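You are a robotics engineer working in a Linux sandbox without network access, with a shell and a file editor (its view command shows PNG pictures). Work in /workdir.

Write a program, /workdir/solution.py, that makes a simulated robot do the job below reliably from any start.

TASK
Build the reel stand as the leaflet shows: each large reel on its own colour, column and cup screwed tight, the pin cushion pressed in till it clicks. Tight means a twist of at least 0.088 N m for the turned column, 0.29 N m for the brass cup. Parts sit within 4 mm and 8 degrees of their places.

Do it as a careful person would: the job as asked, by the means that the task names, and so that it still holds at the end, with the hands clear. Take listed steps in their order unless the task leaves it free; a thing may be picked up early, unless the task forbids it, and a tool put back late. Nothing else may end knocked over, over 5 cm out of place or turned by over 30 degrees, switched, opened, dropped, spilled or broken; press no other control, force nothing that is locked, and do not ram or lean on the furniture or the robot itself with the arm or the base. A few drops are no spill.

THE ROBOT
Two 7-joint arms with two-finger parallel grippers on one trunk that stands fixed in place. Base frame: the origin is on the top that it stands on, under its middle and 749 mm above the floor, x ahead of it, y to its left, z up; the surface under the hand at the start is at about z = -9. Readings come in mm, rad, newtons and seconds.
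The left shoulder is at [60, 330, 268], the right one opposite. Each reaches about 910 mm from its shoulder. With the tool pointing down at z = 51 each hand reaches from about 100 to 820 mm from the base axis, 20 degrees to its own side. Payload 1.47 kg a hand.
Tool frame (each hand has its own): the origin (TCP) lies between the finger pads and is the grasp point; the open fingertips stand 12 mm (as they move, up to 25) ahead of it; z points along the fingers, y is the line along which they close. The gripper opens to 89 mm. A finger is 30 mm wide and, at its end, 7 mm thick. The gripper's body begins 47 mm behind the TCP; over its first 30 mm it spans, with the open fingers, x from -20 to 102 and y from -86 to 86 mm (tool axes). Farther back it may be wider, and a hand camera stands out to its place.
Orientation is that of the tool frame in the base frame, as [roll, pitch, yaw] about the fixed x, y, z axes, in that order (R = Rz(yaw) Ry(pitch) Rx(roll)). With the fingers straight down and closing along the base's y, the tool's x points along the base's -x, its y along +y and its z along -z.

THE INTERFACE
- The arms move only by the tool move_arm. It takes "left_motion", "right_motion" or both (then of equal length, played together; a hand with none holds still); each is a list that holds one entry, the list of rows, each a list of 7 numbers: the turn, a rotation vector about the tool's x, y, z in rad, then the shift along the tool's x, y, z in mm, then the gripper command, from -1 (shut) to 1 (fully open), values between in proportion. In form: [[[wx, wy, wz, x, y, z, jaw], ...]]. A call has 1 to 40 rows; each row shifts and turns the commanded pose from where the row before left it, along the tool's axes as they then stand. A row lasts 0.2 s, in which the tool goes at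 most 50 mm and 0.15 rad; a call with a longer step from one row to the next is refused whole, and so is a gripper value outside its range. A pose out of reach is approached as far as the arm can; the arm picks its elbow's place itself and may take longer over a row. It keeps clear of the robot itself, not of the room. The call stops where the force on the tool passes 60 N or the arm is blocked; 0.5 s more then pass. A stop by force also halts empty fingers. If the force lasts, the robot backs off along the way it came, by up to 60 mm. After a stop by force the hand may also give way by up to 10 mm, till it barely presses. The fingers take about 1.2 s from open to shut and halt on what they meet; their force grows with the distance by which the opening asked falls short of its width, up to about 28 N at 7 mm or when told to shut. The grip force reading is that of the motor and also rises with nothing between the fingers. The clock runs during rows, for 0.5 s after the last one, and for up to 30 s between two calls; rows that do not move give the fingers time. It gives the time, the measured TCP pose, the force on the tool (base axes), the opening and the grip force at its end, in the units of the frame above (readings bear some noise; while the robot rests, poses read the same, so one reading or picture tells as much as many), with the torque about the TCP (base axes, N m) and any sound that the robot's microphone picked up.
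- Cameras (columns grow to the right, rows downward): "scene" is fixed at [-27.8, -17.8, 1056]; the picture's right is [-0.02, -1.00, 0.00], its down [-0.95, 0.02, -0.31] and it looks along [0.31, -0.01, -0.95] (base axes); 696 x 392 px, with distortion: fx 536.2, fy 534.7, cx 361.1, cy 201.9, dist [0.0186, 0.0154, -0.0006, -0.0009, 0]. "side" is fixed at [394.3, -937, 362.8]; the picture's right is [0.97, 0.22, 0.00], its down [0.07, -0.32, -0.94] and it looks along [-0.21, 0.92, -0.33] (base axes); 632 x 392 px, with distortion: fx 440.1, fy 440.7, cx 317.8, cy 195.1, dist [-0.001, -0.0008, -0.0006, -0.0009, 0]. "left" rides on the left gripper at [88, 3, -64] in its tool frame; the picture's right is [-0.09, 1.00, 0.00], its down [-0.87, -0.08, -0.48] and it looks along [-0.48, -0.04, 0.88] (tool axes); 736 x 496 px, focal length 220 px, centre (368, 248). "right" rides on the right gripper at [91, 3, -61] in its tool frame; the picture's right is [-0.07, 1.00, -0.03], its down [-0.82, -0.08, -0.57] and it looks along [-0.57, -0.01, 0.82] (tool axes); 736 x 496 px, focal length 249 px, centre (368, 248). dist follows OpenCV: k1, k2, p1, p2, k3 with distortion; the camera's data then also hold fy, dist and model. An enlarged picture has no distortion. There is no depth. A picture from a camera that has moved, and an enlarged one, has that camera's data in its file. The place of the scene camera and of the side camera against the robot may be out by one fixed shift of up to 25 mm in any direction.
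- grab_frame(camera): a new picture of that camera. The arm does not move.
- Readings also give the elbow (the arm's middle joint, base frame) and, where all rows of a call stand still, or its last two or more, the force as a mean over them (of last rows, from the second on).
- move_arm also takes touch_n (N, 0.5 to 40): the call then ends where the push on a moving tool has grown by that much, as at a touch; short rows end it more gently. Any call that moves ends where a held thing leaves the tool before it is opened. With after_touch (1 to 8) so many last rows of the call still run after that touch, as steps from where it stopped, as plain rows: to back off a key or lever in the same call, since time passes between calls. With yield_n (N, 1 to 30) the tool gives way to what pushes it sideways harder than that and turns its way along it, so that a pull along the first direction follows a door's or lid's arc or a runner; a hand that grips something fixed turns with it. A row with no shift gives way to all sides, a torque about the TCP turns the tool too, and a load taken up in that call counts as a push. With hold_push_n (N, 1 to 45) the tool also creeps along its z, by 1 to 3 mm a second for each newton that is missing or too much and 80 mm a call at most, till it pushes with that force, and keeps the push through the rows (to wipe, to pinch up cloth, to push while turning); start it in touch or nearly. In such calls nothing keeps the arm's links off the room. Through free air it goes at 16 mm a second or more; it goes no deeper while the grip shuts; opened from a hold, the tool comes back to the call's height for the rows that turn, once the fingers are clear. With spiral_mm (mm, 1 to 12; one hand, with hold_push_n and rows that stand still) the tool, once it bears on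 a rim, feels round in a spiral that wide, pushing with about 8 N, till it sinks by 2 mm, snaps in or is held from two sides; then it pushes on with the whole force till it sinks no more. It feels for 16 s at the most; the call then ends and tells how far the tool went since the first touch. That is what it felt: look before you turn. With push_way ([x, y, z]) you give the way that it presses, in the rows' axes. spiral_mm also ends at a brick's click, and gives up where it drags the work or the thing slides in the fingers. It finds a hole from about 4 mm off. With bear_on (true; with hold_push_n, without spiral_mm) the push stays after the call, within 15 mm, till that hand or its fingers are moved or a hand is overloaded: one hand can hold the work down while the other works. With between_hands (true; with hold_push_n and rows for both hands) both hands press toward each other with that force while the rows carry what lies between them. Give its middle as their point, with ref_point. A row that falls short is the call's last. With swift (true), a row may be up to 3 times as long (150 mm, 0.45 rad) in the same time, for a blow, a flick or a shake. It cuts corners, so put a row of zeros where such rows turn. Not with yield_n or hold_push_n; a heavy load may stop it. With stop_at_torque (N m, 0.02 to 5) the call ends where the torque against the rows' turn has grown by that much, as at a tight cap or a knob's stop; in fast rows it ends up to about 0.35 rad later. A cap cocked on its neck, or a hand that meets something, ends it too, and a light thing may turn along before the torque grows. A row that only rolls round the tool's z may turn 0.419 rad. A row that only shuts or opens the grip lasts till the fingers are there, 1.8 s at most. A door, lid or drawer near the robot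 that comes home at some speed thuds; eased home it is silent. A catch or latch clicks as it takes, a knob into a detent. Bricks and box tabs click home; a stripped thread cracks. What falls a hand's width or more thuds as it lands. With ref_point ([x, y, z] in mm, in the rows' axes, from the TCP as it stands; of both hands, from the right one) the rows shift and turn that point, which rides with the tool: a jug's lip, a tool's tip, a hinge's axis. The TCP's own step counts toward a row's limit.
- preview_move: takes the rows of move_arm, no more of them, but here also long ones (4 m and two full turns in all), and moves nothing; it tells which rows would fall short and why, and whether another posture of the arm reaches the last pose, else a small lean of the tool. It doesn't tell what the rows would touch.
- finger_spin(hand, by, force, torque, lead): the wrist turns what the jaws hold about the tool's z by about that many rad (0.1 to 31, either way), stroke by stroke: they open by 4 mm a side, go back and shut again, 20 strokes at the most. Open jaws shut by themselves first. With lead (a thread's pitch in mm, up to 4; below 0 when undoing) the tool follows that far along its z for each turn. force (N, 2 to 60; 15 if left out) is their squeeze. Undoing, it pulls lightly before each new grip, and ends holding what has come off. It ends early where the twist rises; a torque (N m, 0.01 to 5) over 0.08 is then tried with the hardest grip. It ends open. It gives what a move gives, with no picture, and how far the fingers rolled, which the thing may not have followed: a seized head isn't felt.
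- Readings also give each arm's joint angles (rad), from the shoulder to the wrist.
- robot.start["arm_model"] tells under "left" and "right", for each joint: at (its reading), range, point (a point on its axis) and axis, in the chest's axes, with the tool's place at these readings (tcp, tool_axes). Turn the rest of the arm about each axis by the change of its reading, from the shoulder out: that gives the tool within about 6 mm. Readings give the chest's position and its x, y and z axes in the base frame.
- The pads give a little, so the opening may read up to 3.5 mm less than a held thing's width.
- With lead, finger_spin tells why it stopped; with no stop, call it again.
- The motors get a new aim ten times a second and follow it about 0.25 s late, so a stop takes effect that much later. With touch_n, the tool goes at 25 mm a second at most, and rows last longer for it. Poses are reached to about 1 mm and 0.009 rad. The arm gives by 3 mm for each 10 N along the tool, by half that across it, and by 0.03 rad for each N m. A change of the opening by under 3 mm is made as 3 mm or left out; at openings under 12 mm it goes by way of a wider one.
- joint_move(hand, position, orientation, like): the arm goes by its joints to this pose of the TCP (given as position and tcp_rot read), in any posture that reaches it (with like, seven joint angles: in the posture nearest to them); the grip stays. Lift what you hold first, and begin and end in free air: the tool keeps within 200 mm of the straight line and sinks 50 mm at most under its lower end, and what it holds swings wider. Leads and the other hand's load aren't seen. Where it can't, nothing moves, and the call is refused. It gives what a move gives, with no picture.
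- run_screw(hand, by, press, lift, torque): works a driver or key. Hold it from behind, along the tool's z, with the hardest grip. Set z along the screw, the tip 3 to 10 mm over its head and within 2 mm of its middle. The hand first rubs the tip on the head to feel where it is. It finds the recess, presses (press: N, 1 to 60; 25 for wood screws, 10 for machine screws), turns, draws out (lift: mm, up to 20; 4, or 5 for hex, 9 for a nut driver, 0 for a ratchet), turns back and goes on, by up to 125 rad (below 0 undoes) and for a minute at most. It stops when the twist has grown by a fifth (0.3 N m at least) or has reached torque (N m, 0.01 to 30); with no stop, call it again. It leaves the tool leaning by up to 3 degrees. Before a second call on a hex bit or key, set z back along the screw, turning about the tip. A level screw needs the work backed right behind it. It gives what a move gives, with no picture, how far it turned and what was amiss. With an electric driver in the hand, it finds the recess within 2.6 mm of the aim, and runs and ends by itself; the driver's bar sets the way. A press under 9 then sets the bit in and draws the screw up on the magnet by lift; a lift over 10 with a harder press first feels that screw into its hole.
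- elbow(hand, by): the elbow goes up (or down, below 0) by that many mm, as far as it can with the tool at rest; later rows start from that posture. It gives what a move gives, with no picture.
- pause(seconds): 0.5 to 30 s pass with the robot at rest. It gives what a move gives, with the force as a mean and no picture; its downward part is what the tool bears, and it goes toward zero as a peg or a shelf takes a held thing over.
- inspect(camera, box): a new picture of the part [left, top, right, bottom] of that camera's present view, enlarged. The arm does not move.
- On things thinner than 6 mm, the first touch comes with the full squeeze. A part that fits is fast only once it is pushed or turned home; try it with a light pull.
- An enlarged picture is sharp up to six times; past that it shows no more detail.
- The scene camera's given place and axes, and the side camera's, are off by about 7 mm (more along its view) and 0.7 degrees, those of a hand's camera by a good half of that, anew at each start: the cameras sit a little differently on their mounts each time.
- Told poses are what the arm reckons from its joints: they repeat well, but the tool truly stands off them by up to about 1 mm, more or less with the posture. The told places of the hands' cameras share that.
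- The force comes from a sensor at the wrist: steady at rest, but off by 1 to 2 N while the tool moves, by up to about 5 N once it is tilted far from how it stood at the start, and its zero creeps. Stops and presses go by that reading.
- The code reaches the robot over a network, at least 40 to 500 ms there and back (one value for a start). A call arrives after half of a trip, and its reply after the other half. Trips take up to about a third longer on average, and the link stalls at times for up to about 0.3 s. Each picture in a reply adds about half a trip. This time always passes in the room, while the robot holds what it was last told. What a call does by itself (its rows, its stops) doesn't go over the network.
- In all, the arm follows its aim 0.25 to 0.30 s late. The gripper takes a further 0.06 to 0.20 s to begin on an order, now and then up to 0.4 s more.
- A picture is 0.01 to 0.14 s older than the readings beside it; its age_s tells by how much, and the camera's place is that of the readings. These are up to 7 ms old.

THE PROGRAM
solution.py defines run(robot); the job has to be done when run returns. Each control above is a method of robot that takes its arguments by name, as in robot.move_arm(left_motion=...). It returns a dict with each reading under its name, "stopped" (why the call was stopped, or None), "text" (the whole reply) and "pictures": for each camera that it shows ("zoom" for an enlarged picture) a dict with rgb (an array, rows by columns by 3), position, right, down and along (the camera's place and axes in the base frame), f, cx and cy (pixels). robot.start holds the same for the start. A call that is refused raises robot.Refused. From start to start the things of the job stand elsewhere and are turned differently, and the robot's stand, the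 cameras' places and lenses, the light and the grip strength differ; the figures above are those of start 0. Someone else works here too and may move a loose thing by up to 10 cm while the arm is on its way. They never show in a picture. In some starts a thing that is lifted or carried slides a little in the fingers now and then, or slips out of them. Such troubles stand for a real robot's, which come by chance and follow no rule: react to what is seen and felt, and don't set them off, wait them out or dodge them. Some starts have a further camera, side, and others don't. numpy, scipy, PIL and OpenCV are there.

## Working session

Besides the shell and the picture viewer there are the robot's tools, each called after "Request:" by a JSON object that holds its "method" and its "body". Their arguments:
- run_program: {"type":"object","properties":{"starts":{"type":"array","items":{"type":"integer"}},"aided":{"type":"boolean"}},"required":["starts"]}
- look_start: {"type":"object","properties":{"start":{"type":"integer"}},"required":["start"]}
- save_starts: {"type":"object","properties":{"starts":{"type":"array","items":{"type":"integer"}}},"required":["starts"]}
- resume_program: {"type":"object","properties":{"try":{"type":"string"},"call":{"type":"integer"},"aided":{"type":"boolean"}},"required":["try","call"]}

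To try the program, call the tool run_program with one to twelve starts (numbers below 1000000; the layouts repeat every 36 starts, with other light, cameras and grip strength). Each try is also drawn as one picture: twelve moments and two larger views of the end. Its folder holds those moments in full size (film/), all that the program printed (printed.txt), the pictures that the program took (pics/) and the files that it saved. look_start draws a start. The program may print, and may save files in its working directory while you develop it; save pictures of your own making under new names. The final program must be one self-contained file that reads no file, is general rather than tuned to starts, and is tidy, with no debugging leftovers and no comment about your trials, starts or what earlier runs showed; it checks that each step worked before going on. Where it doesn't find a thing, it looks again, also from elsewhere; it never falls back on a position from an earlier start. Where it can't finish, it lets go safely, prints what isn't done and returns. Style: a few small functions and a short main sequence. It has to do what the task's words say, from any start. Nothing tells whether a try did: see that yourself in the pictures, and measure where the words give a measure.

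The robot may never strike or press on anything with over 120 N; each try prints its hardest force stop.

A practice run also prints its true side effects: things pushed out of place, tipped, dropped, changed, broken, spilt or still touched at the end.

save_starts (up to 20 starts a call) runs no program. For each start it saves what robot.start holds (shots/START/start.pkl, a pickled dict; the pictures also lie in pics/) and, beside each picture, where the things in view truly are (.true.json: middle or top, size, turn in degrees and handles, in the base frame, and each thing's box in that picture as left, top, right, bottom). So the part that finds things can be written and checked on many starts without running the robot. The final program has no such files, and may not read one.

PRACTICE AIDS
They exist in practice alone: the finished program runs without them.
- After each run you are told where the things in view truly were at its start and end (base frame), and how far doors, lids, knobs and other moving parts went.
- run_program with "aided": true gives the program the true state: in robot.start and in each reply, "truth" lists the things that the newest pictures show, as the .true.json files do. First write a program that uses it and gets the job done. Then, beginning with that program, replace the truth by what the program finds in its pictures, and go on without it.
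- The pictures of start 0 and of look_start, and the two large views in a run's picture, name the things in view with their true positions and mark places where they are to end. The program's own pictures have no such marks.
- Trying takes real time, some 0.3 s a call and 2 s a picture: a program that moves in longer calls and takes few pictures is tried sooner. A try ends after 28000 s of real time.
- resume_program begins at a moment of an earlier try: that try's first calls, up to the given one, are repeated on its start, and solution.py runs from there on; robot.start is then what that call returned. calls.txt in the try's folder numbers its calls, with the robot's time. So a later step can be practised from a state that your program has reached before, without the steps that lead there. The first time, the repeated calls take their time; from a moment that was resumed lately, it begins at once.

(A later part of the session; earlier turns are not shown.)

Request:
{"method": "resume_program", "body": {"try": "009_start39", "call": 41, "aided": true}}

```text
start 39: the program ran to its end; ended at 247 s after 63 calls; force stops 0; side effects: rs base is still touched; rs column is still touched; picture: runs/012_start39/film.png
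truly, at the start (base frame, mm): reel stand base middle [309.0, -6.0, 18.0], turned -93.0 degrees; large red reel middle [467.0, -102.0, 13.0], turned 49.0 degrees; large yellow reel middle [150.0, 39.0, 13.0], turned 128.0 degrees; large green reel middle [402.0, -413.0, 13.0], turned -14.0 degrees; large blue reel middle [234.0, 221.0, 13.0], turned -176.0 degrees; large pink reel middle [466.0, 58.0, 13.0], turned -23.0 degrees; upper tier middle [229.0, -303.0, 5.0], turned -4.0 degrees; brass pin middle [279.0, 259.0, 18.0], turned -32.0 degrees; small white reel middle [333.0, -155.0, 6.0], turned -128.0 degrees; brass pin middle [291.0, 293.0, 18.0], turned 141.0 degrees; small white reel middle [265.0, 148.0, 6.0], turned 137.0 degrees; brass pin middle [304.0, 327.0, 18.0], turned 147.0 degrees; small white reel middle [451.0, -44.0, 6.0], turned 27.0 degrees; brass pin middle [316.0, 361.0, 18.0], turned -136.0 degrees; small white reel middle [414.0, -308.0, 6.0], turned -154.0 degrees; turned column middle [406.0, -183.0, 6.0], turned 80.0 degrees
truly, at the end (base frame, mm): reel stand base middle [307.0, -3.0, 18.0], turned -98.0 degrees; large red reel middle [467.0, -102.0, 13.0], turned 49.0 degrees; large yellow reel middle [150.0, 39.0, 13.0], turned 128.0 degrees; large green reel middle [402.0, -413.0, 13.0], turned -14.0 degrees; large blue reel middle [234.0, 221.0, 13.0], turned -176.0 degrees; large pink reel middle [466.0, 58.0, 13.0], turned -23.0 degrees; upper tier middle [229.0, -303.0, 5.0], turned -4.0 degrees; brass pin middle [279.0, 259.0, 18.0], turned -32.0 degrees; small white reel middle [333.0, -155.0, 6.0], turned -128.0 degrees; brass pin middle [291.0, 293.0, 18.0], turned 141.0 degrees; small white reel middle [265.0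, 148.0, 6.0], turned 137.0 degrees; brass pin middle [304.0, 327.0, 18.0], turned 147.0 degrees; small white reel middle [451.0, -44.0, 6.0], turned 27.0 degrees; brass pin middle [316.0, 361.0, 18.0], turned -136.0 degrees; small white reel middle [414.0, -308.0, 6.0], turned -154.0 degrees; turned column middle [307.0, -3.0, 64.0], turned -27.0 degrees
.7 [0.0, -0.1, -0.1] 
-24.9 -0.08 29.7 [0.1, 0.0, -0.2] 
   TRUE reel stand base [307.0, -3.0, 18.0] -98.0 0 [-9.0, 45.0] {'size': [181.0, 181.0, 54.0]}
   TRUE turned column [307.0, -3.0, 64.0] -32.0 0 [9.0, 119.0] {'size': [30.0, 30.0, 110.0]}
-16.1 -0.02 29.7 [0.0, -0.3, -0.1] 
-7.3 0.02 29.7 [-0.4, -0.1, 0.0] 
1.3 0.01 29.7 [-0.4, -0.3, 0.0] 
9.9 0.0 29.7 [-0.3, -0.3, -0.1] 
18.2 0.02 29.7 [-0.5, -0.2, 0.1] 
26.8 0.02 29.7 [-0.6, -0.4, 0.3] 
35.7 0.02 29.7 [0.0, -0.5, 0.0] 
43.9 0.01 29.7 [-0.4, -0.3, -0.1] 
   TRUE reel stand base [307.0, -3.0, 18.0] -98.0 0 [-9.0, 45.0] {'size': [181.0, 181.0, 54.0]}
   TRUE turned column [307.0, -3.0, 64.0] 37.0 0 [9.0, 120.0] {'size': [30.0, 30.0, 110.0]}
38.6 -0.01 29.7 [-0.4, -0.2, 0.1] 
33.0 -0.01 29.7 [-0.2, -0.3, -0.1] 
27.1 -0.01 29.7 [-0.2, -0.3, 0.0] 
21.4 -0.01 29.7 [-0.4, 0.2, 0.0] 
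15.6 -0.01 29.7 [-0.2, -0.2, 0.3] 
10.0 -0.02 29.7 [0.0, -0.4, -0.1] 
4.2 -0.01 29.7 [-0.1, -0.1, 0.1] 
-1.6 -0.02 29.7 [-0.4, -0.6, 0.3] 
-7.1 0.0 29.7 [-0.5, -0.6, 0.3] 
-12.7 0.01 29.7 [-0.1, -0.6, 0.2] 
-18.5 0.04 29.7 [-0.3, -0.5, 0.2] 
-24.5 0.05 29.7 [-0.3, -0.4, 0.1] 
-30.0 0.07 29.7 [0.0, -0.6, 0.1] 
-35.5 0.07 29.7 [-0.1, -0.4, -0.1] 
-40.8 0.46 29.7 [-0.2, -1.4, 0.2] 
   TRUE reel stand base [307.0, -3.0, 18.0] -98.0 0 [-9.0, 45.0] {'size': [181.0, 181.0, 54.0]}
   TRUE turned column [307.0, -3.0, 64.0] -45.0 0 [9.0, 119.0] {'size': [30.0, 30.0, 110.0]}
-43.0 0.41 29.7 [-0.5, -0.9, 0.2] 
-45.3 0.41 29.7 [-0.3, -1.0, 0.3] 
-48.0 0.32 29.7 [-0.9, -0.7, 0.0] 
-50.3 0.31 29.7 [0.0, -0.7, 0.1] 
-52.3 0.37 29.7 [-0.1, -0.7, 0.3] 
-54.7 0.41 29.7 [-0.4, -0.9, -0.2] 
-56.8 0.42 29.7 [0.6, -2.5, 0.1] 
-59.4 0.44 29.7 [-0.5, -0.7, 0.3] 
-61.6 0.41 29.7 [-0.5, -0.8, 0.2] 
-64.1 0.38 29.7 [-0.5, -0.8, 0.3] 
-66.3 0.36 29.7 [-0.1, -0.3, 0.1] 
-68.5 0.34 29.7 [-0.4, -0.7, 0.1] 
   TRUE reel stand base [307.0, -3.0, 18.0] -98.0 0 [-9.0, 45.0] {'size': [181.0, 181.0, 54.0]}
   TRUE turned column [307.0, -3.0, 64.0] -45.0 0 [9.0, 119.0] {'size': [30.0, 30.0, 110.0]}
-67.1 -0.09 29.7 [-0.4, -0.6, -0.1] 
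-64.6 -0.1 29.7 [-0.4, -0.4, 0.0] 
-62.7 -0.11 29.7 [-0.1, 0.0, 0.1] 
-60.2 -0.07 29.7 [0.1, -0.5, -0.1] 
-57.8 -0.07 29.7 [0.0, -0.1, -0.1] 
-55.4 -0.07 29.7 [-0.2, -0.2, 0.3] 
-53.3 -0.07 29.7 [0.3, -0.4, -0.1] 
-50.8 -0.04 29.7 [0.1, -0.1, 0.2] 
   TRUE reel stand base [307.0, -3.0, 18.0] -98.0 0 [-9.0, 45.0] {'size': [181.0, 181.0, 54.0]}
   TRUE turned column [307.0, -3.0, 64.0] -27.0 0 [9.0, 119.0] {'size': [30.0, 30.0, 110.0]}
```

```bash
cd /workdir; tools/pr | sed "s/ {'size.*//; s/\[\[[-0-9., ]*\]//" | cut -c1-250
```

```text
== runs/012_start39
hold t 159.1 p [323.1, -90.8, 30.2] F [-4.6, -5.2, 19.8] T [0.09, 0.11, -0.03] o 0.0 16.2 ]
grip t 162.6 p [307.0, -3.9, 88.2] F [-0.7, -1.3, 0.1] T [0.07, 0.0, -0.02] o 29.7 27.3 ]
-37.5 0.45 29.7 [-0.7, -1.2, 0.0] 
   TRUE reel stand base [307.0, -3.0, 18.0] -98.0 0 [-9.0, 45.0]
   TRUE turned column [307.0, -3.0, 64.0] -45.0 0 [9.0, 119.0]
-36.3 -0.09 29.7 [0.0, 0.0, 0.0] 
-34.0 -0.09 29.7 [0.1, 0.0, -0.1] 
-31.5 -0.08 29.7 [-0.2, 0.3, 0.1] 
-29.6 -0.07 29.7 [-0.3, -0.1, 0.0] 
-27.0 -0.06 29.7 [0.0, -0.1, -0.1] 
-24.9 -0.08 29.7 [0.1, 0.0, -0.2] 
   TRUE reel stand base [307.0, -3.0, 18.0] -98.0 0 [-9.0, 45.0]
   TRUE turned column [307.0, -3.0, 64.0] -32.0 0 [9.0, 119.0]
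-16.1 -0.02 29.7 [0.0, -0.3, -0.1] 
-7.3 0.02 29.7 [-0.4, -0.1, 0.0] 
1.3 0.01 29.7 [-0.4, -0.3, 0.0] 
9.9 0.0 29.7 [-0.3, -0.3, -0.1] 
18.2 0.02 29.7 [-0.5, -0.2, 0.1] 
26.8 0.02 29.7 [-0.6, -0.4, 0.3] 
35.7 0.02 29.7 [0.0, -0.5, 0.0] 
43.9 0.01 29.7 [-0.4, -0.3, -0.1] 
   TRUE reel stand base [307.0, -3.0, 18.0] -98.0 0 [-9.0, 45.0]
   TRUE turned column [307.0, -3.0, 64.0] 37.0 0 [9.0, 120.0]
38.6 -0.01 29.7 [-0.4, -0.2, 0.1] 
33.0 -0.01 29.7 [-0.2, -0.3, -0.1] 
27.1 -0.01 29.7 [-0.2, -0.3, 0.0] 
21.4 -0.01 29.7 [-0.4, 0.2, 0.0] 
15.6 -0.01 29.7 [-0.2, -0.2, 0.3] 
10.0 -0.02 29.7 [0.0, -0.4, -0.1] 
4.2 -0.01 29.7 [-0.1, -0.1, 0.1] 
-1.6 -0.02 29.7 [-0.4, -0.6, 0.3] 
-7.1 0.0 29.7 [-0.5, -0.6, 0.3] 
-12.7 0.01 29.7 [-0.1, -0.6, 0.2] 
-18.5 0.04 29.7 [-0.3, -0.5, 0.2] 
-24.5 0.05 29.7 [-0.3, -0.4, 0.1] 
-30.0 0.07 29.7 [0.0, -0.6, 0.1] 
-35.5 0.07 29.7 [-0.1, -0.4, -0.1] 
-40.8 0.46 29.7 [-0.2, -1.4, 0.2] 
   TRUE reel stand base [307.0, -3.0, 18.0] -98.0 0 [-9.0, 45.0]
   TRUE turned column [307.0, -3.0, 64.0] -45.0 0 [9.0, 119.0]
-43.0 0.41 29.7 [-0.5, -0.9, 0.2] 
-45.3 0.41 29.7 [-0.3, -1.0, 0.3] 
-48.0 0.32 29.7 [-0.9, -0.7, 0.0] 
-50.3 0.31 29.7 [0.0, -0.7, 0.1] 
-52.3 0.37 29.7 [-0.1, -0.7, 0.3] 
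-54.7 0.41 29.7 [-0.4, -0.9, -0.2] 
-56.8 0.42 29.7 [0.6, -2.5, 0.1] 
-59.4 0.44 29.7 [-0.5, -0.7, 0.3] 
-61.6 0.41 29.7 [-0.5, -0.8, 0.2] 
-64.1 0.38 29.7 [-0.5, -0.8, 0.3] 
-66.3 0.36 29.7 [-0.1, -0.3, 0.1] 
-68.5 0.34 29.7 [-0.4, -0.7, 0.1] 
   TRUE reel stand base [307.0, -3.0, 18.0] -98.0 0 [-9.0, 45.0]
   TRUE turned column [307.0, -3.0, 64.0] -45.0 0 [9.0, 119.0]
-67.1 -0.09 29.7 [-0.4, -0.6, -0.1] 
-64.6 -0.1 29.7 [-0.4, -0.4, 0.0] 
-62.7 -0.11 29.7 [-0.1, 0.0, 0.1] 
-60.2 -0.07 29.7 [0.1, -0.5, -0.1] 
-57.8 -0.07 29.7 [0.0, -0.1, -0.1] 
-55.4 -0.07 29.7 [-0.2, -0.2, 0.3] 
-53.3 -0.07 29.7 [0.3, -0.4, -0.1] 
-50.8 -0.04 29.7 [0.1, -0.1, 0.2] 
   TRUE reel stand base [307.0, -3.0, 18.0] -98.0 0 [-9.0, 45.0]
   TRUE turned column [307.0, -3.0, 64.0] -27.0 0 [9.0, 119.0]
```

```bash
cd /workdir; ls; ls dev tools runs; cat dev/lib0.py
```

```text
dev
pics
runs
shots
solution.py
start0
tools
dev:
e1.py
e2.py
e3.py
e4.py
e5.py
e6.py
e7.py
e8.py
lib0.py

runs:
003_start0
004_start3
005_start3
007_start3
007_start60
008_start3
009_start39
009_start75
010_start39
011_start39
012_start39

tools:
mont.py
mosaic.py
pr
truth.py
import numpy as np, cv2, time, pickle, os, sys
from scipy.spatial.transform import Rotation as Rot
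np.set_printoptions(precision=2, suppress=True, linewidth=200)
SH={'left':np.array([60.,330]),'right':np.array([60.,-330])}
def wrap(a): return (a+np.pi)%(2*np.pi)-np.pi
def down(h,tilt=0): return Rot.from_euler('z',h).as_matrix()@np.diag([-1.,1,-1])@Rot.from_euler('y',tilt).as_matrix()
class B:
    def __init__(s,robot):
        s.r=robot; s.st=dict(robot.start); s.jaw={h:s.st[h+'_opening']/44.5-1 if s.st[h+'_finger_force']<3 else -1 for h in SH}
    def call(s,name,**k):
        r=getattr(s.r,name)(**k); s.st.update(r)
        if r['stopped'] and name!='move_arm': print('JSTOP',name,r['stopped'])
        return r
    def pose(s,h): return np.array(s.st[h+'_position']),Rot.from_euler('xyz',s.st[h+'_tcp_rot']).as_matrix()
    def rows(s,h,poses,step=45,turn=.14):
        p,R=s.pose(h); out=[]
        for q,Q in poses:
            q=np.array(q,float); w=Rot.from_matrix(R.T@Q).as_rotvec()
            n=int(max(np.linalg.norm(q-p)/step,np.linalg.norm(w)/turn))+1
            d=(q-p)/n; dR=Rot.from_rotvec(w/n).as_matrix()
            for i in range(n):
                out.append([*map(float,w/n),*map(float,R.T@d),float(np.clip(s.jaw[h],-1,1))]); R=R@dR
            p=q
        return out
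    def go(s,h,p=None,R=None,gap=None,step=45,turn=.14,still=0,**k):
        p0,R0=s.pose(h)
        if gap is not None: s.jaw[h]=gap/44.5-1
        rows=s.rows(h,[(p0 if p is None else p,R0 if R is None else R)],step,turn)
        rows+=[[0,0,0,0,0,0,rows[-1][6]]]*still
        for i in range(0,len(rows),40):
            r=s.call('move_arm',**{h+'_motion':[rows[i:i+40]]},**k)
            if r['stopped']: print('STOP',r['stopped']); break
        return r
    def grip(s,h,gap):
        s.jaw[h]=float(np.clip(gap/44.5-1,-1,1))
        return s.call('move_arm',**{h+'_motion':[[[0,0,0,0,0,0,s.jaw[h]]]]})
    def show(s,h,tag=''):
        t=s.st
        extra=[l for l in t['text'].split('\n') if not l.startswith(('left_','right_','chest','time','hardest','stops so'))]
        print(tag,'t',t['time'],'p',t[h+'_position'],'r',t[h+'_tcp_rot'],'F',t[h+'_force'],'T',t[h+'_ft_torque'],'o',t[h+'_opening'],t[h+'_finger_force'],'q',t[h+'_joint angles'],extra)
    def frame(s,cam):
        r=s.call('grab_frame',camera=cam); return r['pictures'][cam]
    def zoom(s,cam,P,rad,name=None,pic=None):
        c=pic or s.cam(cam)
        d=np.array(P)-c['position']; z=d@c['along']
        u=c['cx']+c['f']*(d@c['right'])/z; v=c['cy']+c['f']*(d@c['down'])/z; r=max(c['f']*rad/z,8)
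        H,W=c['shape'][:2]
        box=[int(max(0,u-r)),int(max(0,v-r)),int(min(W,u+r)),int(min(H,v+r))]
        try: z=s.call('inspect',camera=cam,box=box)['pictures']['zoom']
        except s.r.Refused as e: print('refused',e,box); return None
        if name: cv2.imwrite(name+'.png',z['rgb'][:,:,::-1]); pickle.dump(z,open(name+'.pkl','wb'))
        return z
    def cam(s,cam):
        if not hasattr(s,'mount'): s.mount={}
        if cam not in s.mount:
            c=dict(s.frame(cam)); c['shape']=c.pop('rgb').shape
            if cam in SH:
                p,R=s.pose(cam); c['position']=R.T@(c['position']-p)
                for k in('right','down','along'): c[k]=R.T@c[k]
            s.mount[cam]=c
        c=dict(s.mount[cam])
        if cam in SH:
            p,R=s.pose(cam); c['position']=R@c['position']+p
            for k in('right','down','along'): c[k]=R@c[k]
        return c
from scipy.optimize import least_squares
def fk(m,q):
    R=np.eye(3);t=np.zeros(3);pts=[]
    turns=Rot.from_rotvec(np.array(m['axis'])*(np.array(q)-m['at'])[:,None]).as_matrix()
    for P,Q in zip(np.array(m['point']),turns):
        pts.append(R@P+t); t=t+R@(P-Q@P); R=R@Q
    return R@m['tcp']+t+[0,0,268],R@np.array(m['tool_axes']).T,np.array(pts)+[0,0,268]
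def ik(m,h,p,R,seed=None):
    az=np.arctan2(p[1]-SH[h][1],p[0]-SH[h][0]); sg=m['axis'][0][2]
    hd=np.arctan2(R[1,0],R[0,0])
    q0=np.array([sg*az,0,0,2.2,0,1.,-sg*wrap(hd-az)]) if seed is None else np.array(seed)
    lo,hi=np.array(m['range']).T
    q0=np.clip(q0,lo+.05,hi-.05)
    def f(q):
        a,A,_=fk(m,q)
        return np.r_[a-p,300*Rot.from_matrix(A.T@R).as_rotvec(),(q-q0)*[0,0,1,0,0,0,0]]
    s=least_squares(f,q0,bounds=(lo+.03,hi-.03),max_nfev=60)
    return s.x,np.abs(s.fun[:6]).max()
def jm(b,h,p,R,seed=None):
    q,e=ik(b.model[h],h,np.array(p,float),R,seed)
    b.call('joint_move',hand=h,position=list(map(float,p)),orientation=list(Rot.from_matrix(R).as_euler('xyz')),like=list(q))
    return q
PARK={h:np.array([380,SH[h][1],350]) for h in SH}
def tr(b,*names):
    b.frame('scene')
    for t in b.st.get('truth',[]):
        if any(n in t['name'] for n in names): print('   TRUE',t['name'],t['centre'],t['yaw'],t['tilt'],t['foot_top_z'],{k:v for k,v in t.items() if k not in('name','centre','yaw','tilt','foot_top_z')})
def still(b,h,n=2,turn=0,**k):
    return b.call('move_arm',**{h+'_motion':[[[0,0,turn,0,0,0,float(np.clip(b.jaw[h],-1,1))]]*n]},**k)
def pick(b,h,p,g,hd,name,top=200):
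    p=np.array(p,float)
    jm(b,h,[*p[:2],top],down(hd)); b.grip(h,g); b.go(h,p+[0,0,10],down(hd),step=25); b.go(h,p,down(hd)); b.grip(h,0); b.show(h,name+' grip')
    b.go(h,[*p[:2],top],step=25); b.show(h,name+' up')
```

```bash
cd /workdir; cat dev/e3.py; cat dev/e5.py; cat tools/truth.py tools/pr tools/mosaic.py tools/mont.py
```

```text
def run(robot):
    b=B(robot); b.model=robot.start['arm_model']; out={'survey':[],'cal':[]}
    t0=time.time()
    for h in SH:
        p,R=b.pose(h); b.go(h,[min(p[0],420),p[1],380])
    park={h:np.array([380,SH[h][1],420]) for h in SH}
    order=sorted(SH,key=lambda h:-abs(b.pose(h)[0][1]))
    for h in order:
        jm(b,h,park[h],down(np.pi)); b.show(h,'park')
    def shot(h,box,lst):
        z=b.call('inspect',camera=h,box=box)['pictures']['zoom']; z['hand']=h; z['pose']=b.pose(h); out[lst].append(z)
    for h in SH:
        sg=np.sign(SH[h][1])
        for p in (park[h],[300,sg*90,400]):
            jm(b,h,p,down(np.pi))
            z=b.frame(h); z['hand']=h; z['pose']=b.pose(h); out.setdefault('full',[]).append(z)
            for t in b.st.get('truth',[]):
                if t['name']=='reel stand base': base=np.array(t['centre'])
            for box in ([30,20,380,256],[356,20,706,256],[30,150,380,386],[356,150,706,386]): shot(h,box,'survey')
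        az=np.arctan2(*(base[:2]-SH[h])[::-1])
        for d,z,tl in ((0,260,0),(-2,150,0),(0,150,0),(2,150,0),(0,170,.4),(0,170,-.3)):
            R=down(az+np.pi+d,tl)
            try: jm(b,h,[*base[:2],0]-R[:,2]*z,R)
            except robot.Refused as e: print('REFUSED',e); continue
            b.call('pause',seconds=.5)
            z=b.zoom(h,[*base[:2],15],105); z['hand']=h; z['pose']=b.pose(h); out['cal'].append(z)
        jm(b,h,park[h],down(np.pi))
    pickle.dump(out,open('data.pkl','wb'))
    print('real',time.time()-t0)
def run(robot):
    b=B(robot); b.model=robot.start['arm_model']
    for h in SH:
        p,R=b.pose(h); b.go(h,[min(p[0],420),p[1],380])
    for h in SH: jm(b,h,PARK[h],down(np.pi))
    A,h='right','left'
    u=np.array([np.cos(np.radians(260)),np.sin(np.radians(260)),0])
    foot=np.array([406,-183,6])-55*u
    pick(b,A,foot+30*u+[0,0,13],50,np.radians(260),'col')
    RA=down(-np.pi/2,np.pi/4)@Rot.from_euler('z',np.pi).as_matrix()
    M=np.array([330,0,230.])
    jm(b,A,M,RA); b.show(A,'meet'); tr(b,'column')
    up=-RA[:,0]; foot=M+13*RA[:,2]-30*up
    RB=down(np.pi/2,np.pi/4)@Rot.from_euler('z',np.pi).as_matrix(); print(up,RB[:,2])
    b.grip(h,50)
    jm(b,h,foot+up*160,RB); b.show(h,'pre')
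    b.frame(h)
    b.go(h,foot+up*82,RB,step=15); b.show(h,'at'); b.grip(h,0); b.show(h,'grip'); b.frame('side'); b.grip(A,50); b.show(h,'rel')
    b.go(A,M-RA[:,2]*70); jm(b,A,[330,-250,130],down(-np.pi/2,.9)); b.show(A,'view')
    az=np.arctan2(-336,249)
    R=down(az+np.pi+2.7)
    jm(b,h,[309,-6,170],R); b.show(h,'over'); tr(b,'column'); b.frame(h)
    b.go(h,[309,-6,5+14+82+6],R,step=15); b.show(h,'near'); b.zoom(A,[309,-6,50],60,'a')
    b.go(h,[309,-6,5+82],R,step=1.5,touch_n=3); b.show(h,'touch'); b.zoom(A,[309,-6,50],60,'b')
    still(b,h,3,hold_push_n=8,spiral_mm=4); b.show(h,'spiral'); b.zoom(A,[309,-6,50],60,'c'); tr(b,'column','base')
    for i in range(4):
        still(b,h,6,turn=.22,hold_push_n=5,stop_at_torque=.15); b.show(h,'turn')
    b.zoom(A,[309,-6,50],60,'d'); tr(b,'column','base')
    b.call('finger_spin',hand=h,by=20,force=20,torque=.15,lead=1.25); b.show(h,'spin'); b.zoom(A,[309,-6,50],60,'e'); tr(b,'column','base')
import json,glob
def truth(i):
    th={}
    for f in glob.glob(f'/workdir/shots/{i}/pics/*.true.json'):
        for t in json.load(open(f))['things']:
            t.pop('box',0); th[(t['name'],tuple(t.get('centre',[])))]=t
    return list(th.values())
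#!/bin/bash
cd /workdir; n=$(ls -d runs/* | tail -1 | cut -c6-8)
for d in runs/${1:-$n}*; do echo == $d; cat $d/printed.txt | sed 's/ q \[[^]]*\]//; s/ r \[[^]]*\]//; s/"[a-z]* joints allow a turn about the tool.s z of: \([^"]*\)"/\1/; s/; the commanded pose now lies on the row.s line, as far along as the tool got//; s/the force on the tool changed by as much as was asked/touch/' | grep -v ^STOP | cut -c1-${2:-420}; done
import sys,pickle,numpy as np,cv2
def rect(p,z,res=1.):
    X,Y=np.mgrid[760:-60:-res,750:-750:-res].astype(float)
    d=np.stack([X,Y,X*0+z],-1)-p['position']; w=np.maximum(d@p['along'],1)
    u=p['cx']+p['f']*(d@p['right'])/w; v=p['cy']+p['f']*(d@p['down'])/w
    im=cv2.remap(p['rgb'][:,:,::-1].copy(),u.astype('f4'),v.astype('f4'),1)
    ok=(u>0)&(v>0)&(u<p['rgb'].shape[1]-1)&(v<p['rgb'].shape[0]-1)
    return im,ok,np.linalg.norm(d[...,:2]+[120,0],axis=-1)
D=pickle.load(open(sys.argv[1]+'/data.pkl','rb'))
best=None
for p in D['survey']:
    im,ok,d=rect(p,float(sys.argv[2])); d[~ok]=1e9
    if best is None: best=d;M=im
    else: m=d<best; M[m]=im[m]; best[m]=d[m]
cv2.imwrite('/tmp/o.png',M)
import sys,cv2,numpy as np
out=sys.argv[1]; nc=int(sys.argv[2]); fs=sys.argv[3:]
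ims=[cv2.imread(f) for f in fs]
W=max(i.shape[1] for i in ims);H=max(i.shape[0] for i in ims)
nr=(len(ims)+nc-1)//nc
M=np.zeros((nr*H,nc*W,3),np.uint8)
for k,i in enumerate(ims):
    i=i.copy(); cv2.putText(i,fs[k].split('/')[-1],(5,15),0,0.5,(255,0,255),1)
    M[k//nc*H:k//nc*H+i.shape[0],k%nc*W:k%nc*W+i.shape[1]]=i
if M.shape[1]>1600: M=cv2.resize(M,None,fx=1600/M.shape[1],fy=1600/M.shape[1],interpolation=cv2.INTER_AREA)
cv2.imwrite(out,M)
```

```bash
cd /workdir; cat dev/e6.py; cat dev/e7.py; cat dev/e8.py
```

```text
def base(b):
    b.frame('scene')
    t=[t for t in b.st['truth'] if 'base' in t['name']][0]; return np.array(t['centre'][:2]),np.radians(t['yaw'])
def run(robot):
    b=B(robot); b.model=pickle.load(open('/workdir/shots/39/start.pkl','rb'))['arm_model']; print('arm_model' in robot.start)
    h='left'
    c,yaw=base(b); az=np.arctan2(-336,249); R=down(az+np.pi+1)
    b.go(h,[*c,86],R); b.grip(h,0); b.show(h,'grip')
    still(b,h,10,hold_push_n=15); b.show(h,'push')
    for i in range(8):
        b.call('move_arm',left_motion=[[[0,0,.02,0,0,0,-1]]*3+[[0,0,0,0,0,0,-1]]*3],hold_push_n=15); b.show(h,'turn')
        if b.st['left_ft_torque'][2]>.36: break
    tr(b,'column','base')
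    b.grip(h,50); b.go(h,[*c,200]); tr(b,'column','base'); jm(b,h,PARK[h],down(np.pi)); jm(b,'right',PARK['right'],down(np.pi))
    for k,(n,h,p) in enumerate((('red','right',[467,-102]),('yellow','right',[150,39]),('green','right',[402,-413]),('blue','left',[234,221]),('pink','left',[466,58]))):
        if k==3: jm(b,'right',PARK['right'],down(np.pi))
        c,yaw=base(b); a=yaw-np.pi/2+k*2*np.pi/5; t=c+62*np.array([np.cos(a),np.sin(a)])
        pick(b,h,[*p,30],50,np.pi*(1.5 if h=='right' else .65),n)
        R=down(a+np.pi); jm(b,h,[*t,200],R); b.show(h,'over'); b.go(h,[*t,95],R,step=25); b.go(h,[*t,90],R)
        b.go(h,[*t,44],R,step=2,touch_n=3); b.show(h,'touch')
        if b.pose(h)[0][2]>55: still(b,h,3,hold_push_n=8,spiral_mm=4); b.show(h,'spiral')
        b.grip(h,44); b.go(h,[*t,200],step=25); tr(b,n+' reel','base')
    jm(b,h,PARK[h],down(np.pi)); h='right'
    c,yaw=base(b)
    pick(b,h,[229,-303,34],50,np.pi,'tier'); z0=b.st['right_position'][2]
    R=down(np.pi); jm(b,h,[*c,200],R); tr(b,'tier'); b.zoom(h,b.pose(h)[0]-[0,0,25],70,'tierown'); b.go(h,[*c,170],R); b.go(h,[*c,120],R,step=2,touch_n=3); b.show(h,'touch')
    if b.pose(h)[0][2]>140: still(b,h,3,hold_push_n=8,spiral_mm=4); b.show(h,'spiral')
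    tr(b,'tier','base','column'); b.grip(h,44); b.go(h,[*c,230],step=25); tr(b,'tier','base')
    jm(b,h,[330,-250,200],down(-np.pi/2,.9)); h='left'
    c,yaw=base(b); b.zoom('right',[*c,110],50,'t')
    pick(b,h,[462,180,30],60,np.pi*.6,'cup')
    R=down(az+np.pi+2.7); jm(b,h,[*c,200],R); b.zoom(h,b.pose(h)[0]-[0,0,25],50,'cupown'); b.go(h,[*c,165],R); b.go(h,[*c,140],R,step=1.5,touch_n=3); b.show(h,'touch'); b.zoom('right',[*c,110],50,'u')
    still(b,h,3,hold_push_n=8,spiral_mm=3); b.show(h,'spiral'); b.zoom('right',[*c,110],50,'v')
    for i in range(2):
        still(b,h,12,turn=.22,hold_push_n=5,stop_at_torque=.15); b.show(h,'turn')
    b.call('finger_spin',hand=h,by=25,force=20,torque=.08,lead=1.25); b.show(h,'spin'); b.zoom('right',[*c,110],50,'w'); tr(b,'column','base','tier','cup')
def tier(b):
    b.frame('scene')
    t=[t for t in b.st['truth'] if 'tier' in t['name']][0]; return np.array(t['centre'][:2]),np.radians(t['yaw'])
def run(robot):
    b=B(robot); b.model=robot.start['arm_model']
    h='left'
    c,yaw=tier(b); az=np.arctan2(-336,249); R=down(az+np.pi+1)
    b.go(h,[*c,145],R); b.grip(h,0); b.show(h,'grip')
    still(b,h,10,hold_push_n=15); b.show(h,'push')
    for i in range(12):
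        b.call('move_arm',left_motion=[[[0,0,.02,0,0,0,-1]]*3+[[0,0,0,0,0,0,-1]]*3],hold_push_n=15); b.show(h,'turn')
        if b.st['left_ft_torque'][2]>.38: break
    tr(b,'column','base','tier')
    b.grip(h,60); b.go(h,[*c,230]); tr(b,'column','base','tier')
    for k,p in enumerate(([279.4,259],[291.4,293],[304,327],[316,361])):
        c,yaw=tier(b); a=yaw+k*np.pi/2; t=c+43.2*np.array([np.cos(a),np.sin(a)])
        pick(b,h,[*p,45],22,np.pi*.9,'pin',230)
        R=down(a+np.pi); jm(b,h,[*t,230],R); b.zoom(h,b.pose(h)[0]-[0,0,30],30,f'own{k}'); b.go(h,[*t,160],R,step=25); b.go(h,[*t,148],R); b.zoom('right',[*t,100],25,f'a{k}'); b.zoom(h,[*t,95],20,f'b{k}')
        for z in (142,139,136,133,130):
            b.go(h,[*t,z],R,step=1.5,still=2); b.show(h,'step')
            if b.st['left_force'][2]>4: break
        if b.pose(h)[0][2]>138: still(b,h,3,hold_push_n=8,spiral_mm=3); b.show(h,'spiral')
        still(b,h,6,hold_push_n=12); b.show(h,'push')
        b.grip(h,18); b.go(h,[*t,230],step=25); tr(b,'brass pin','base'); b.zoom('right',[*c,110],70,f'c{k}')
    jm(b,h,PARK[h],down(np.pi)); h='right'
    for k,p in enumerate(([333,-155],[265,148],[451,-44],[414,-308])):
        c,yaw=tier(b); a=yaw+k*np.pi/2; t=c+43.2*np.array([np.cos(a),np.sin(a)])
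        pick(b,h,[*p,25],40,np.pi*1.45,'small',230)
        R=down(a+np.pi); jm(b,h,[*t,230],R); b.zoom(h,b.pose(h)[0]-[0,0,20],30,f'sown{k}'); b.go(h,[*t,175],R,step=25); b.go(h,[*t,170],R)
        b.go(h,[*t,125],R,step=3,touch_n=6); b.show(h,'touch')
        b.grip(h,35); b.go(h,[*t,230],step=25); tr(b,'small','base')
    jm(b,'left',[330,250,200],down(np.pi/2,.9))
    c,yaw=tier(b)
    pick(b,h,[472,-378,27],60,np.pi*1.3,'cush',230)
    R=down(yaw+np.pi*1.25); jm(b,h,[*c,230],R); b.zoom(h,b.pose(h)[0]-[0,0,20],40,'kown'); b.go(h,[*c,185],R); b.zoom('left',[*c,140],50,'k0')
    for z in range(177,155,-2):
        b.go(h,[*c,z],R,step=1.5,still=2); b.show(h,'step')
        if b.st['right_force'][2]>30: break
    b.zoom('left',[*c,140],50,'k1')
    b.grip(h,56); b.go(h,[*c,220]); b.grip(h,10); b.go(h,[*c,198]); b.zoom('left',[*c,140],50,'k2')
    b.go(h,[*c,175],step=2,touch_n=4); b.show(h,'touch')
    for f in (10,20,30,40):
        still(b,h,8,hold_push_n=f); b.show(h,'push')
    b.go(h,[*c,230]); b.zoom('left',[*c,140],50,'k3'); tr(b,'cup','cush','tier')
    for h in SH: jm(b,h,PARK[h],down(np.pi))
def run(robot):
    b=B(robot); b.model=robot.start['arm_model']
    h='left'; c=np.array([307.3,-3.4]); az=np.arctan2(-336,249); R=down(az+np.pi+.3)
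    # right hand presses the base
    a=np.radians(-98-90+72+36); u=np.array([np.cos(a),np.sin(a),0]); tip=np.array([*c,9])+72*u
    RH=Rot.from_rotvec(np.cross([0,0,1],u)*.7).as_matrix()@down(a+np.pi/2)
    b.grip('right',0); jm(b,'right',tip-RH[:,2]*25+[0,0,60],RH); b.go('right',tip-RH[:,2]*25+[0,0,10],RH); still(b,'right',12,hold_push_n=20,bear_on=True,push_way=list(RH.T@[0,0,-1])); b.show('right','hold'); b.frame('side')
    b.go(h,[*c,88],R); b.grip(h,0); b.show(h,'grip')
    def turn(d,n):
        for i in range(n):
            b.call('move_arm',left_motion=[[[0,0,d/2,0,0,d*.1,-1]]*2+[[0,0,0,0,0,0,-1]]*2])
            T=b.st['left_ft_torque'][2]
            print(round(np.degrees(b.st['left_tcp_rot'][2]),1),T,b.st['left_opening'],b.st['left_force'],b.st.get('heard','') if 'heard' in b.st['text'] else '')
            if T>lim: break
        tr(b,'column','base')
    lim=.25
    turn(.04,10); turn(-.04,6); turn(-.15,8); turn(.1,20)
    lim=.8; turn(.04,12); turn(-.04,8)
```

View /workdir/start0/pics/000_scene.png

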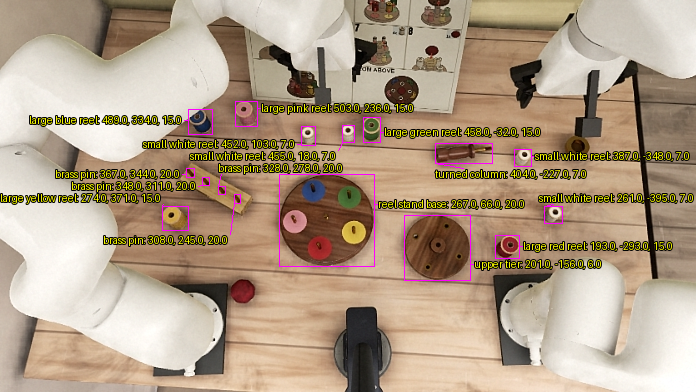

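```bash
cd /workdir; python3 tools/mosaic.py runs/007_start3 20; cp /tmp/o.png /tmp/o3.png; python3 tools/mosaic.py runs/007_start60 20; ls runs/011_start39 runs/011_start39/*/ | head -100; cat shots/3/pics/000_scene.true.json | head -c 2500
```

```text
runs/011_start39:
a0.pkl
a0.png
a1.pkl
a1.png
a2.pkl
a2.png
a3.pkl
a3.png
b0.pkl
b0.png
b1.pkl
b1.png
b2.pkl
b2.png
b3.pkl
b3.png
c0.pkl
c0.png
c1.pkl
c1.png
c2.pkl
c2.png
c3.pkl
c3.png
calls.txt
film
film.png
k0.pkl
k0.png
k1.pkl
k1.png
k2.pkl
k2.png
k3.pkl
k3.png
kown.pkl
kown.png
own0.pkl
own0.png
own1.pkl
own1.png
own2.pkl
own2.png
own3.pkl
own3.png
pics
printed.txt
solution.py
sown0.pkl
sown0.png
sown1.pkl
sown1.png
sown2.pkl
sown2.png
sown3.pkl
sown3.png

runs/011_start39/film/:
00_149s.png
01_187s.png
02_249s.png
03_317s.png
04_407s.png
05_527s.png
06_553s.png
07_619s.png
08_683s.png
09_735s.png
10_789s.png
11_856s.png

runs/011_start39/pics/:
199_scene.json
199_scene.png
200_scene.json
200_scene.png
211_scene.json
211_scene.png
214_scene.json
214_scene.png
215_scene.json
215_scene.png
223_left.json
223_left.png
224_zoom.json
224_zoom.png
227_right.json
227_right.png
228_zoom.json
228_zoom.png
229_zoom.json
229_zoom.png
239_scene.json
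239_scene.png
240_zoom.json
240_zoom.png
241_scene.json
241_scene.png
249_zoom.json
{"time_s": 0.0, "things": [{"name": "reel stand base", "centre": [309.0, -6.0, 18.0], "size": [181.0, 181.0, 54.0], "yaw": -93.0, "tilt": 0, "foot_top_z": [-9.0, 45.0], "box": [281, 125, 365, 196]}, {"name": "large red reel", "centre": [467.0, -102.0, 13.0], "size": [34.0, 32.0, 44.0], "yaw": 49.0, "tilt": 0, "foot_top_z": [-9.0, 35.0], "box": [395, 171, 414, 198]}, {"name": "large yellow reel", "centre": [150.0, 39.0, 13.0], "size": [34.0, 32.0, 44.0], "yaw": 128.0, "tilt": 0, "foot_top_z": [-9.0, 35.0], "box": [238, 135, 257, 160]}, {"name": "large green reel", "centre": [402.0, -413.0, 13.0], "size": [34.0, 32.0, 44.0], "yaw": -14.0, "tilt": 0, "foot_top_z": [-9.0, 35.0], "box": [393, 325, 416, 354]}, {"name": "large blue reel", "centre": [234.0, 221.0, 13.0], "size": [34.0, 32.0, 44.0], "yaw": -176.0, "tilt": 0, "foot_top_z": [-9.0, 35.0], "box": [274, 74, 290, 98]}, {"name": "large pink reel", "centre": [466.0, 58.0, 13.0], "size": [34.0, 32.0, 44.0], "yaw": -23.0, "tilt": 0, "foot_top_z": [-9.0, 35.0], "box": [382, 115, 399, 139]}, {"name": "upper tier", "centre": [229.0, -303.0, 5.0], "size": [123.0, 123.0, 28.0], "yaw": -4.0, "tilt": 0, "foot_top_z": [-9.0, 19.0], "box": [261, 261, 330, 328]}, {"name": "brass pin", "centre": [279.0, 259.0, 18.0], "size": [7.0, 7.0, 44.0], "yaw": -32.0, "tilt": 0, "foot_top_z": [-4.0, 40.0], "box": [298, 64, 301, 75]}, {"name": "small white reel", "centre": [333.0, -155.0, 6.0], "size": [25.0, 24.0, 30.0], "yaw": -128.0, "tilt": 0, "foot_top_z": [-9.0, 21.0], "box": [336, 206, 349, 225]}, {"name": "brass pin", "centre": [291.0, 293.0, 18.0], "size": [7.0, 7.0, 44.0], "yaw": 141.0, "tilt": 0, "foot_top_z": [-4.0, 40.0], "box": [301, 54, 305, 65]}, {"name":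 "small white reel", "centre": [265.0, 148.0, 6.0], "size": [25.0, 24.0, 30.0], "yaw": 137.0, "tilt": 0, "foot_top_z": [-9.0, 21.0], "box": [291, 100, 304, 117]}, {"name": "brass pin", "centre": [304.0, 327.0, 18.0], "size": [7.0, 7.0, 44.0], "yaw": 147.0, "tilt": 0, "foot_top_z": [-4.0, 40.0], "box": [305, 45, 309, 56]}, {"name": "small white reel", "centre": [451.0, -44.0, 6.0], "size": [25.0, 24.0, 30.0], "yaw": 27.0, "tilt": 0, "foot_top_z": [-9.0, 21.0], "box": [385, 156, 399, 175]}, {"name": "brass pin", "centre": [316.0, 361.0, 18.0], "size": [7.0, 7.0, 44.0], "yaw": -136.0, "tilt": 0, "foot_top_z": [-4.0, 40.0], "box": [309, 36, 312, 47]}, {"name": "small white reel", "centre": [414.0, -308.0, 6.0], "size": [25.0, 24.0, 30.0], "yaw": -154.0, "tilt": 0, "foot
```

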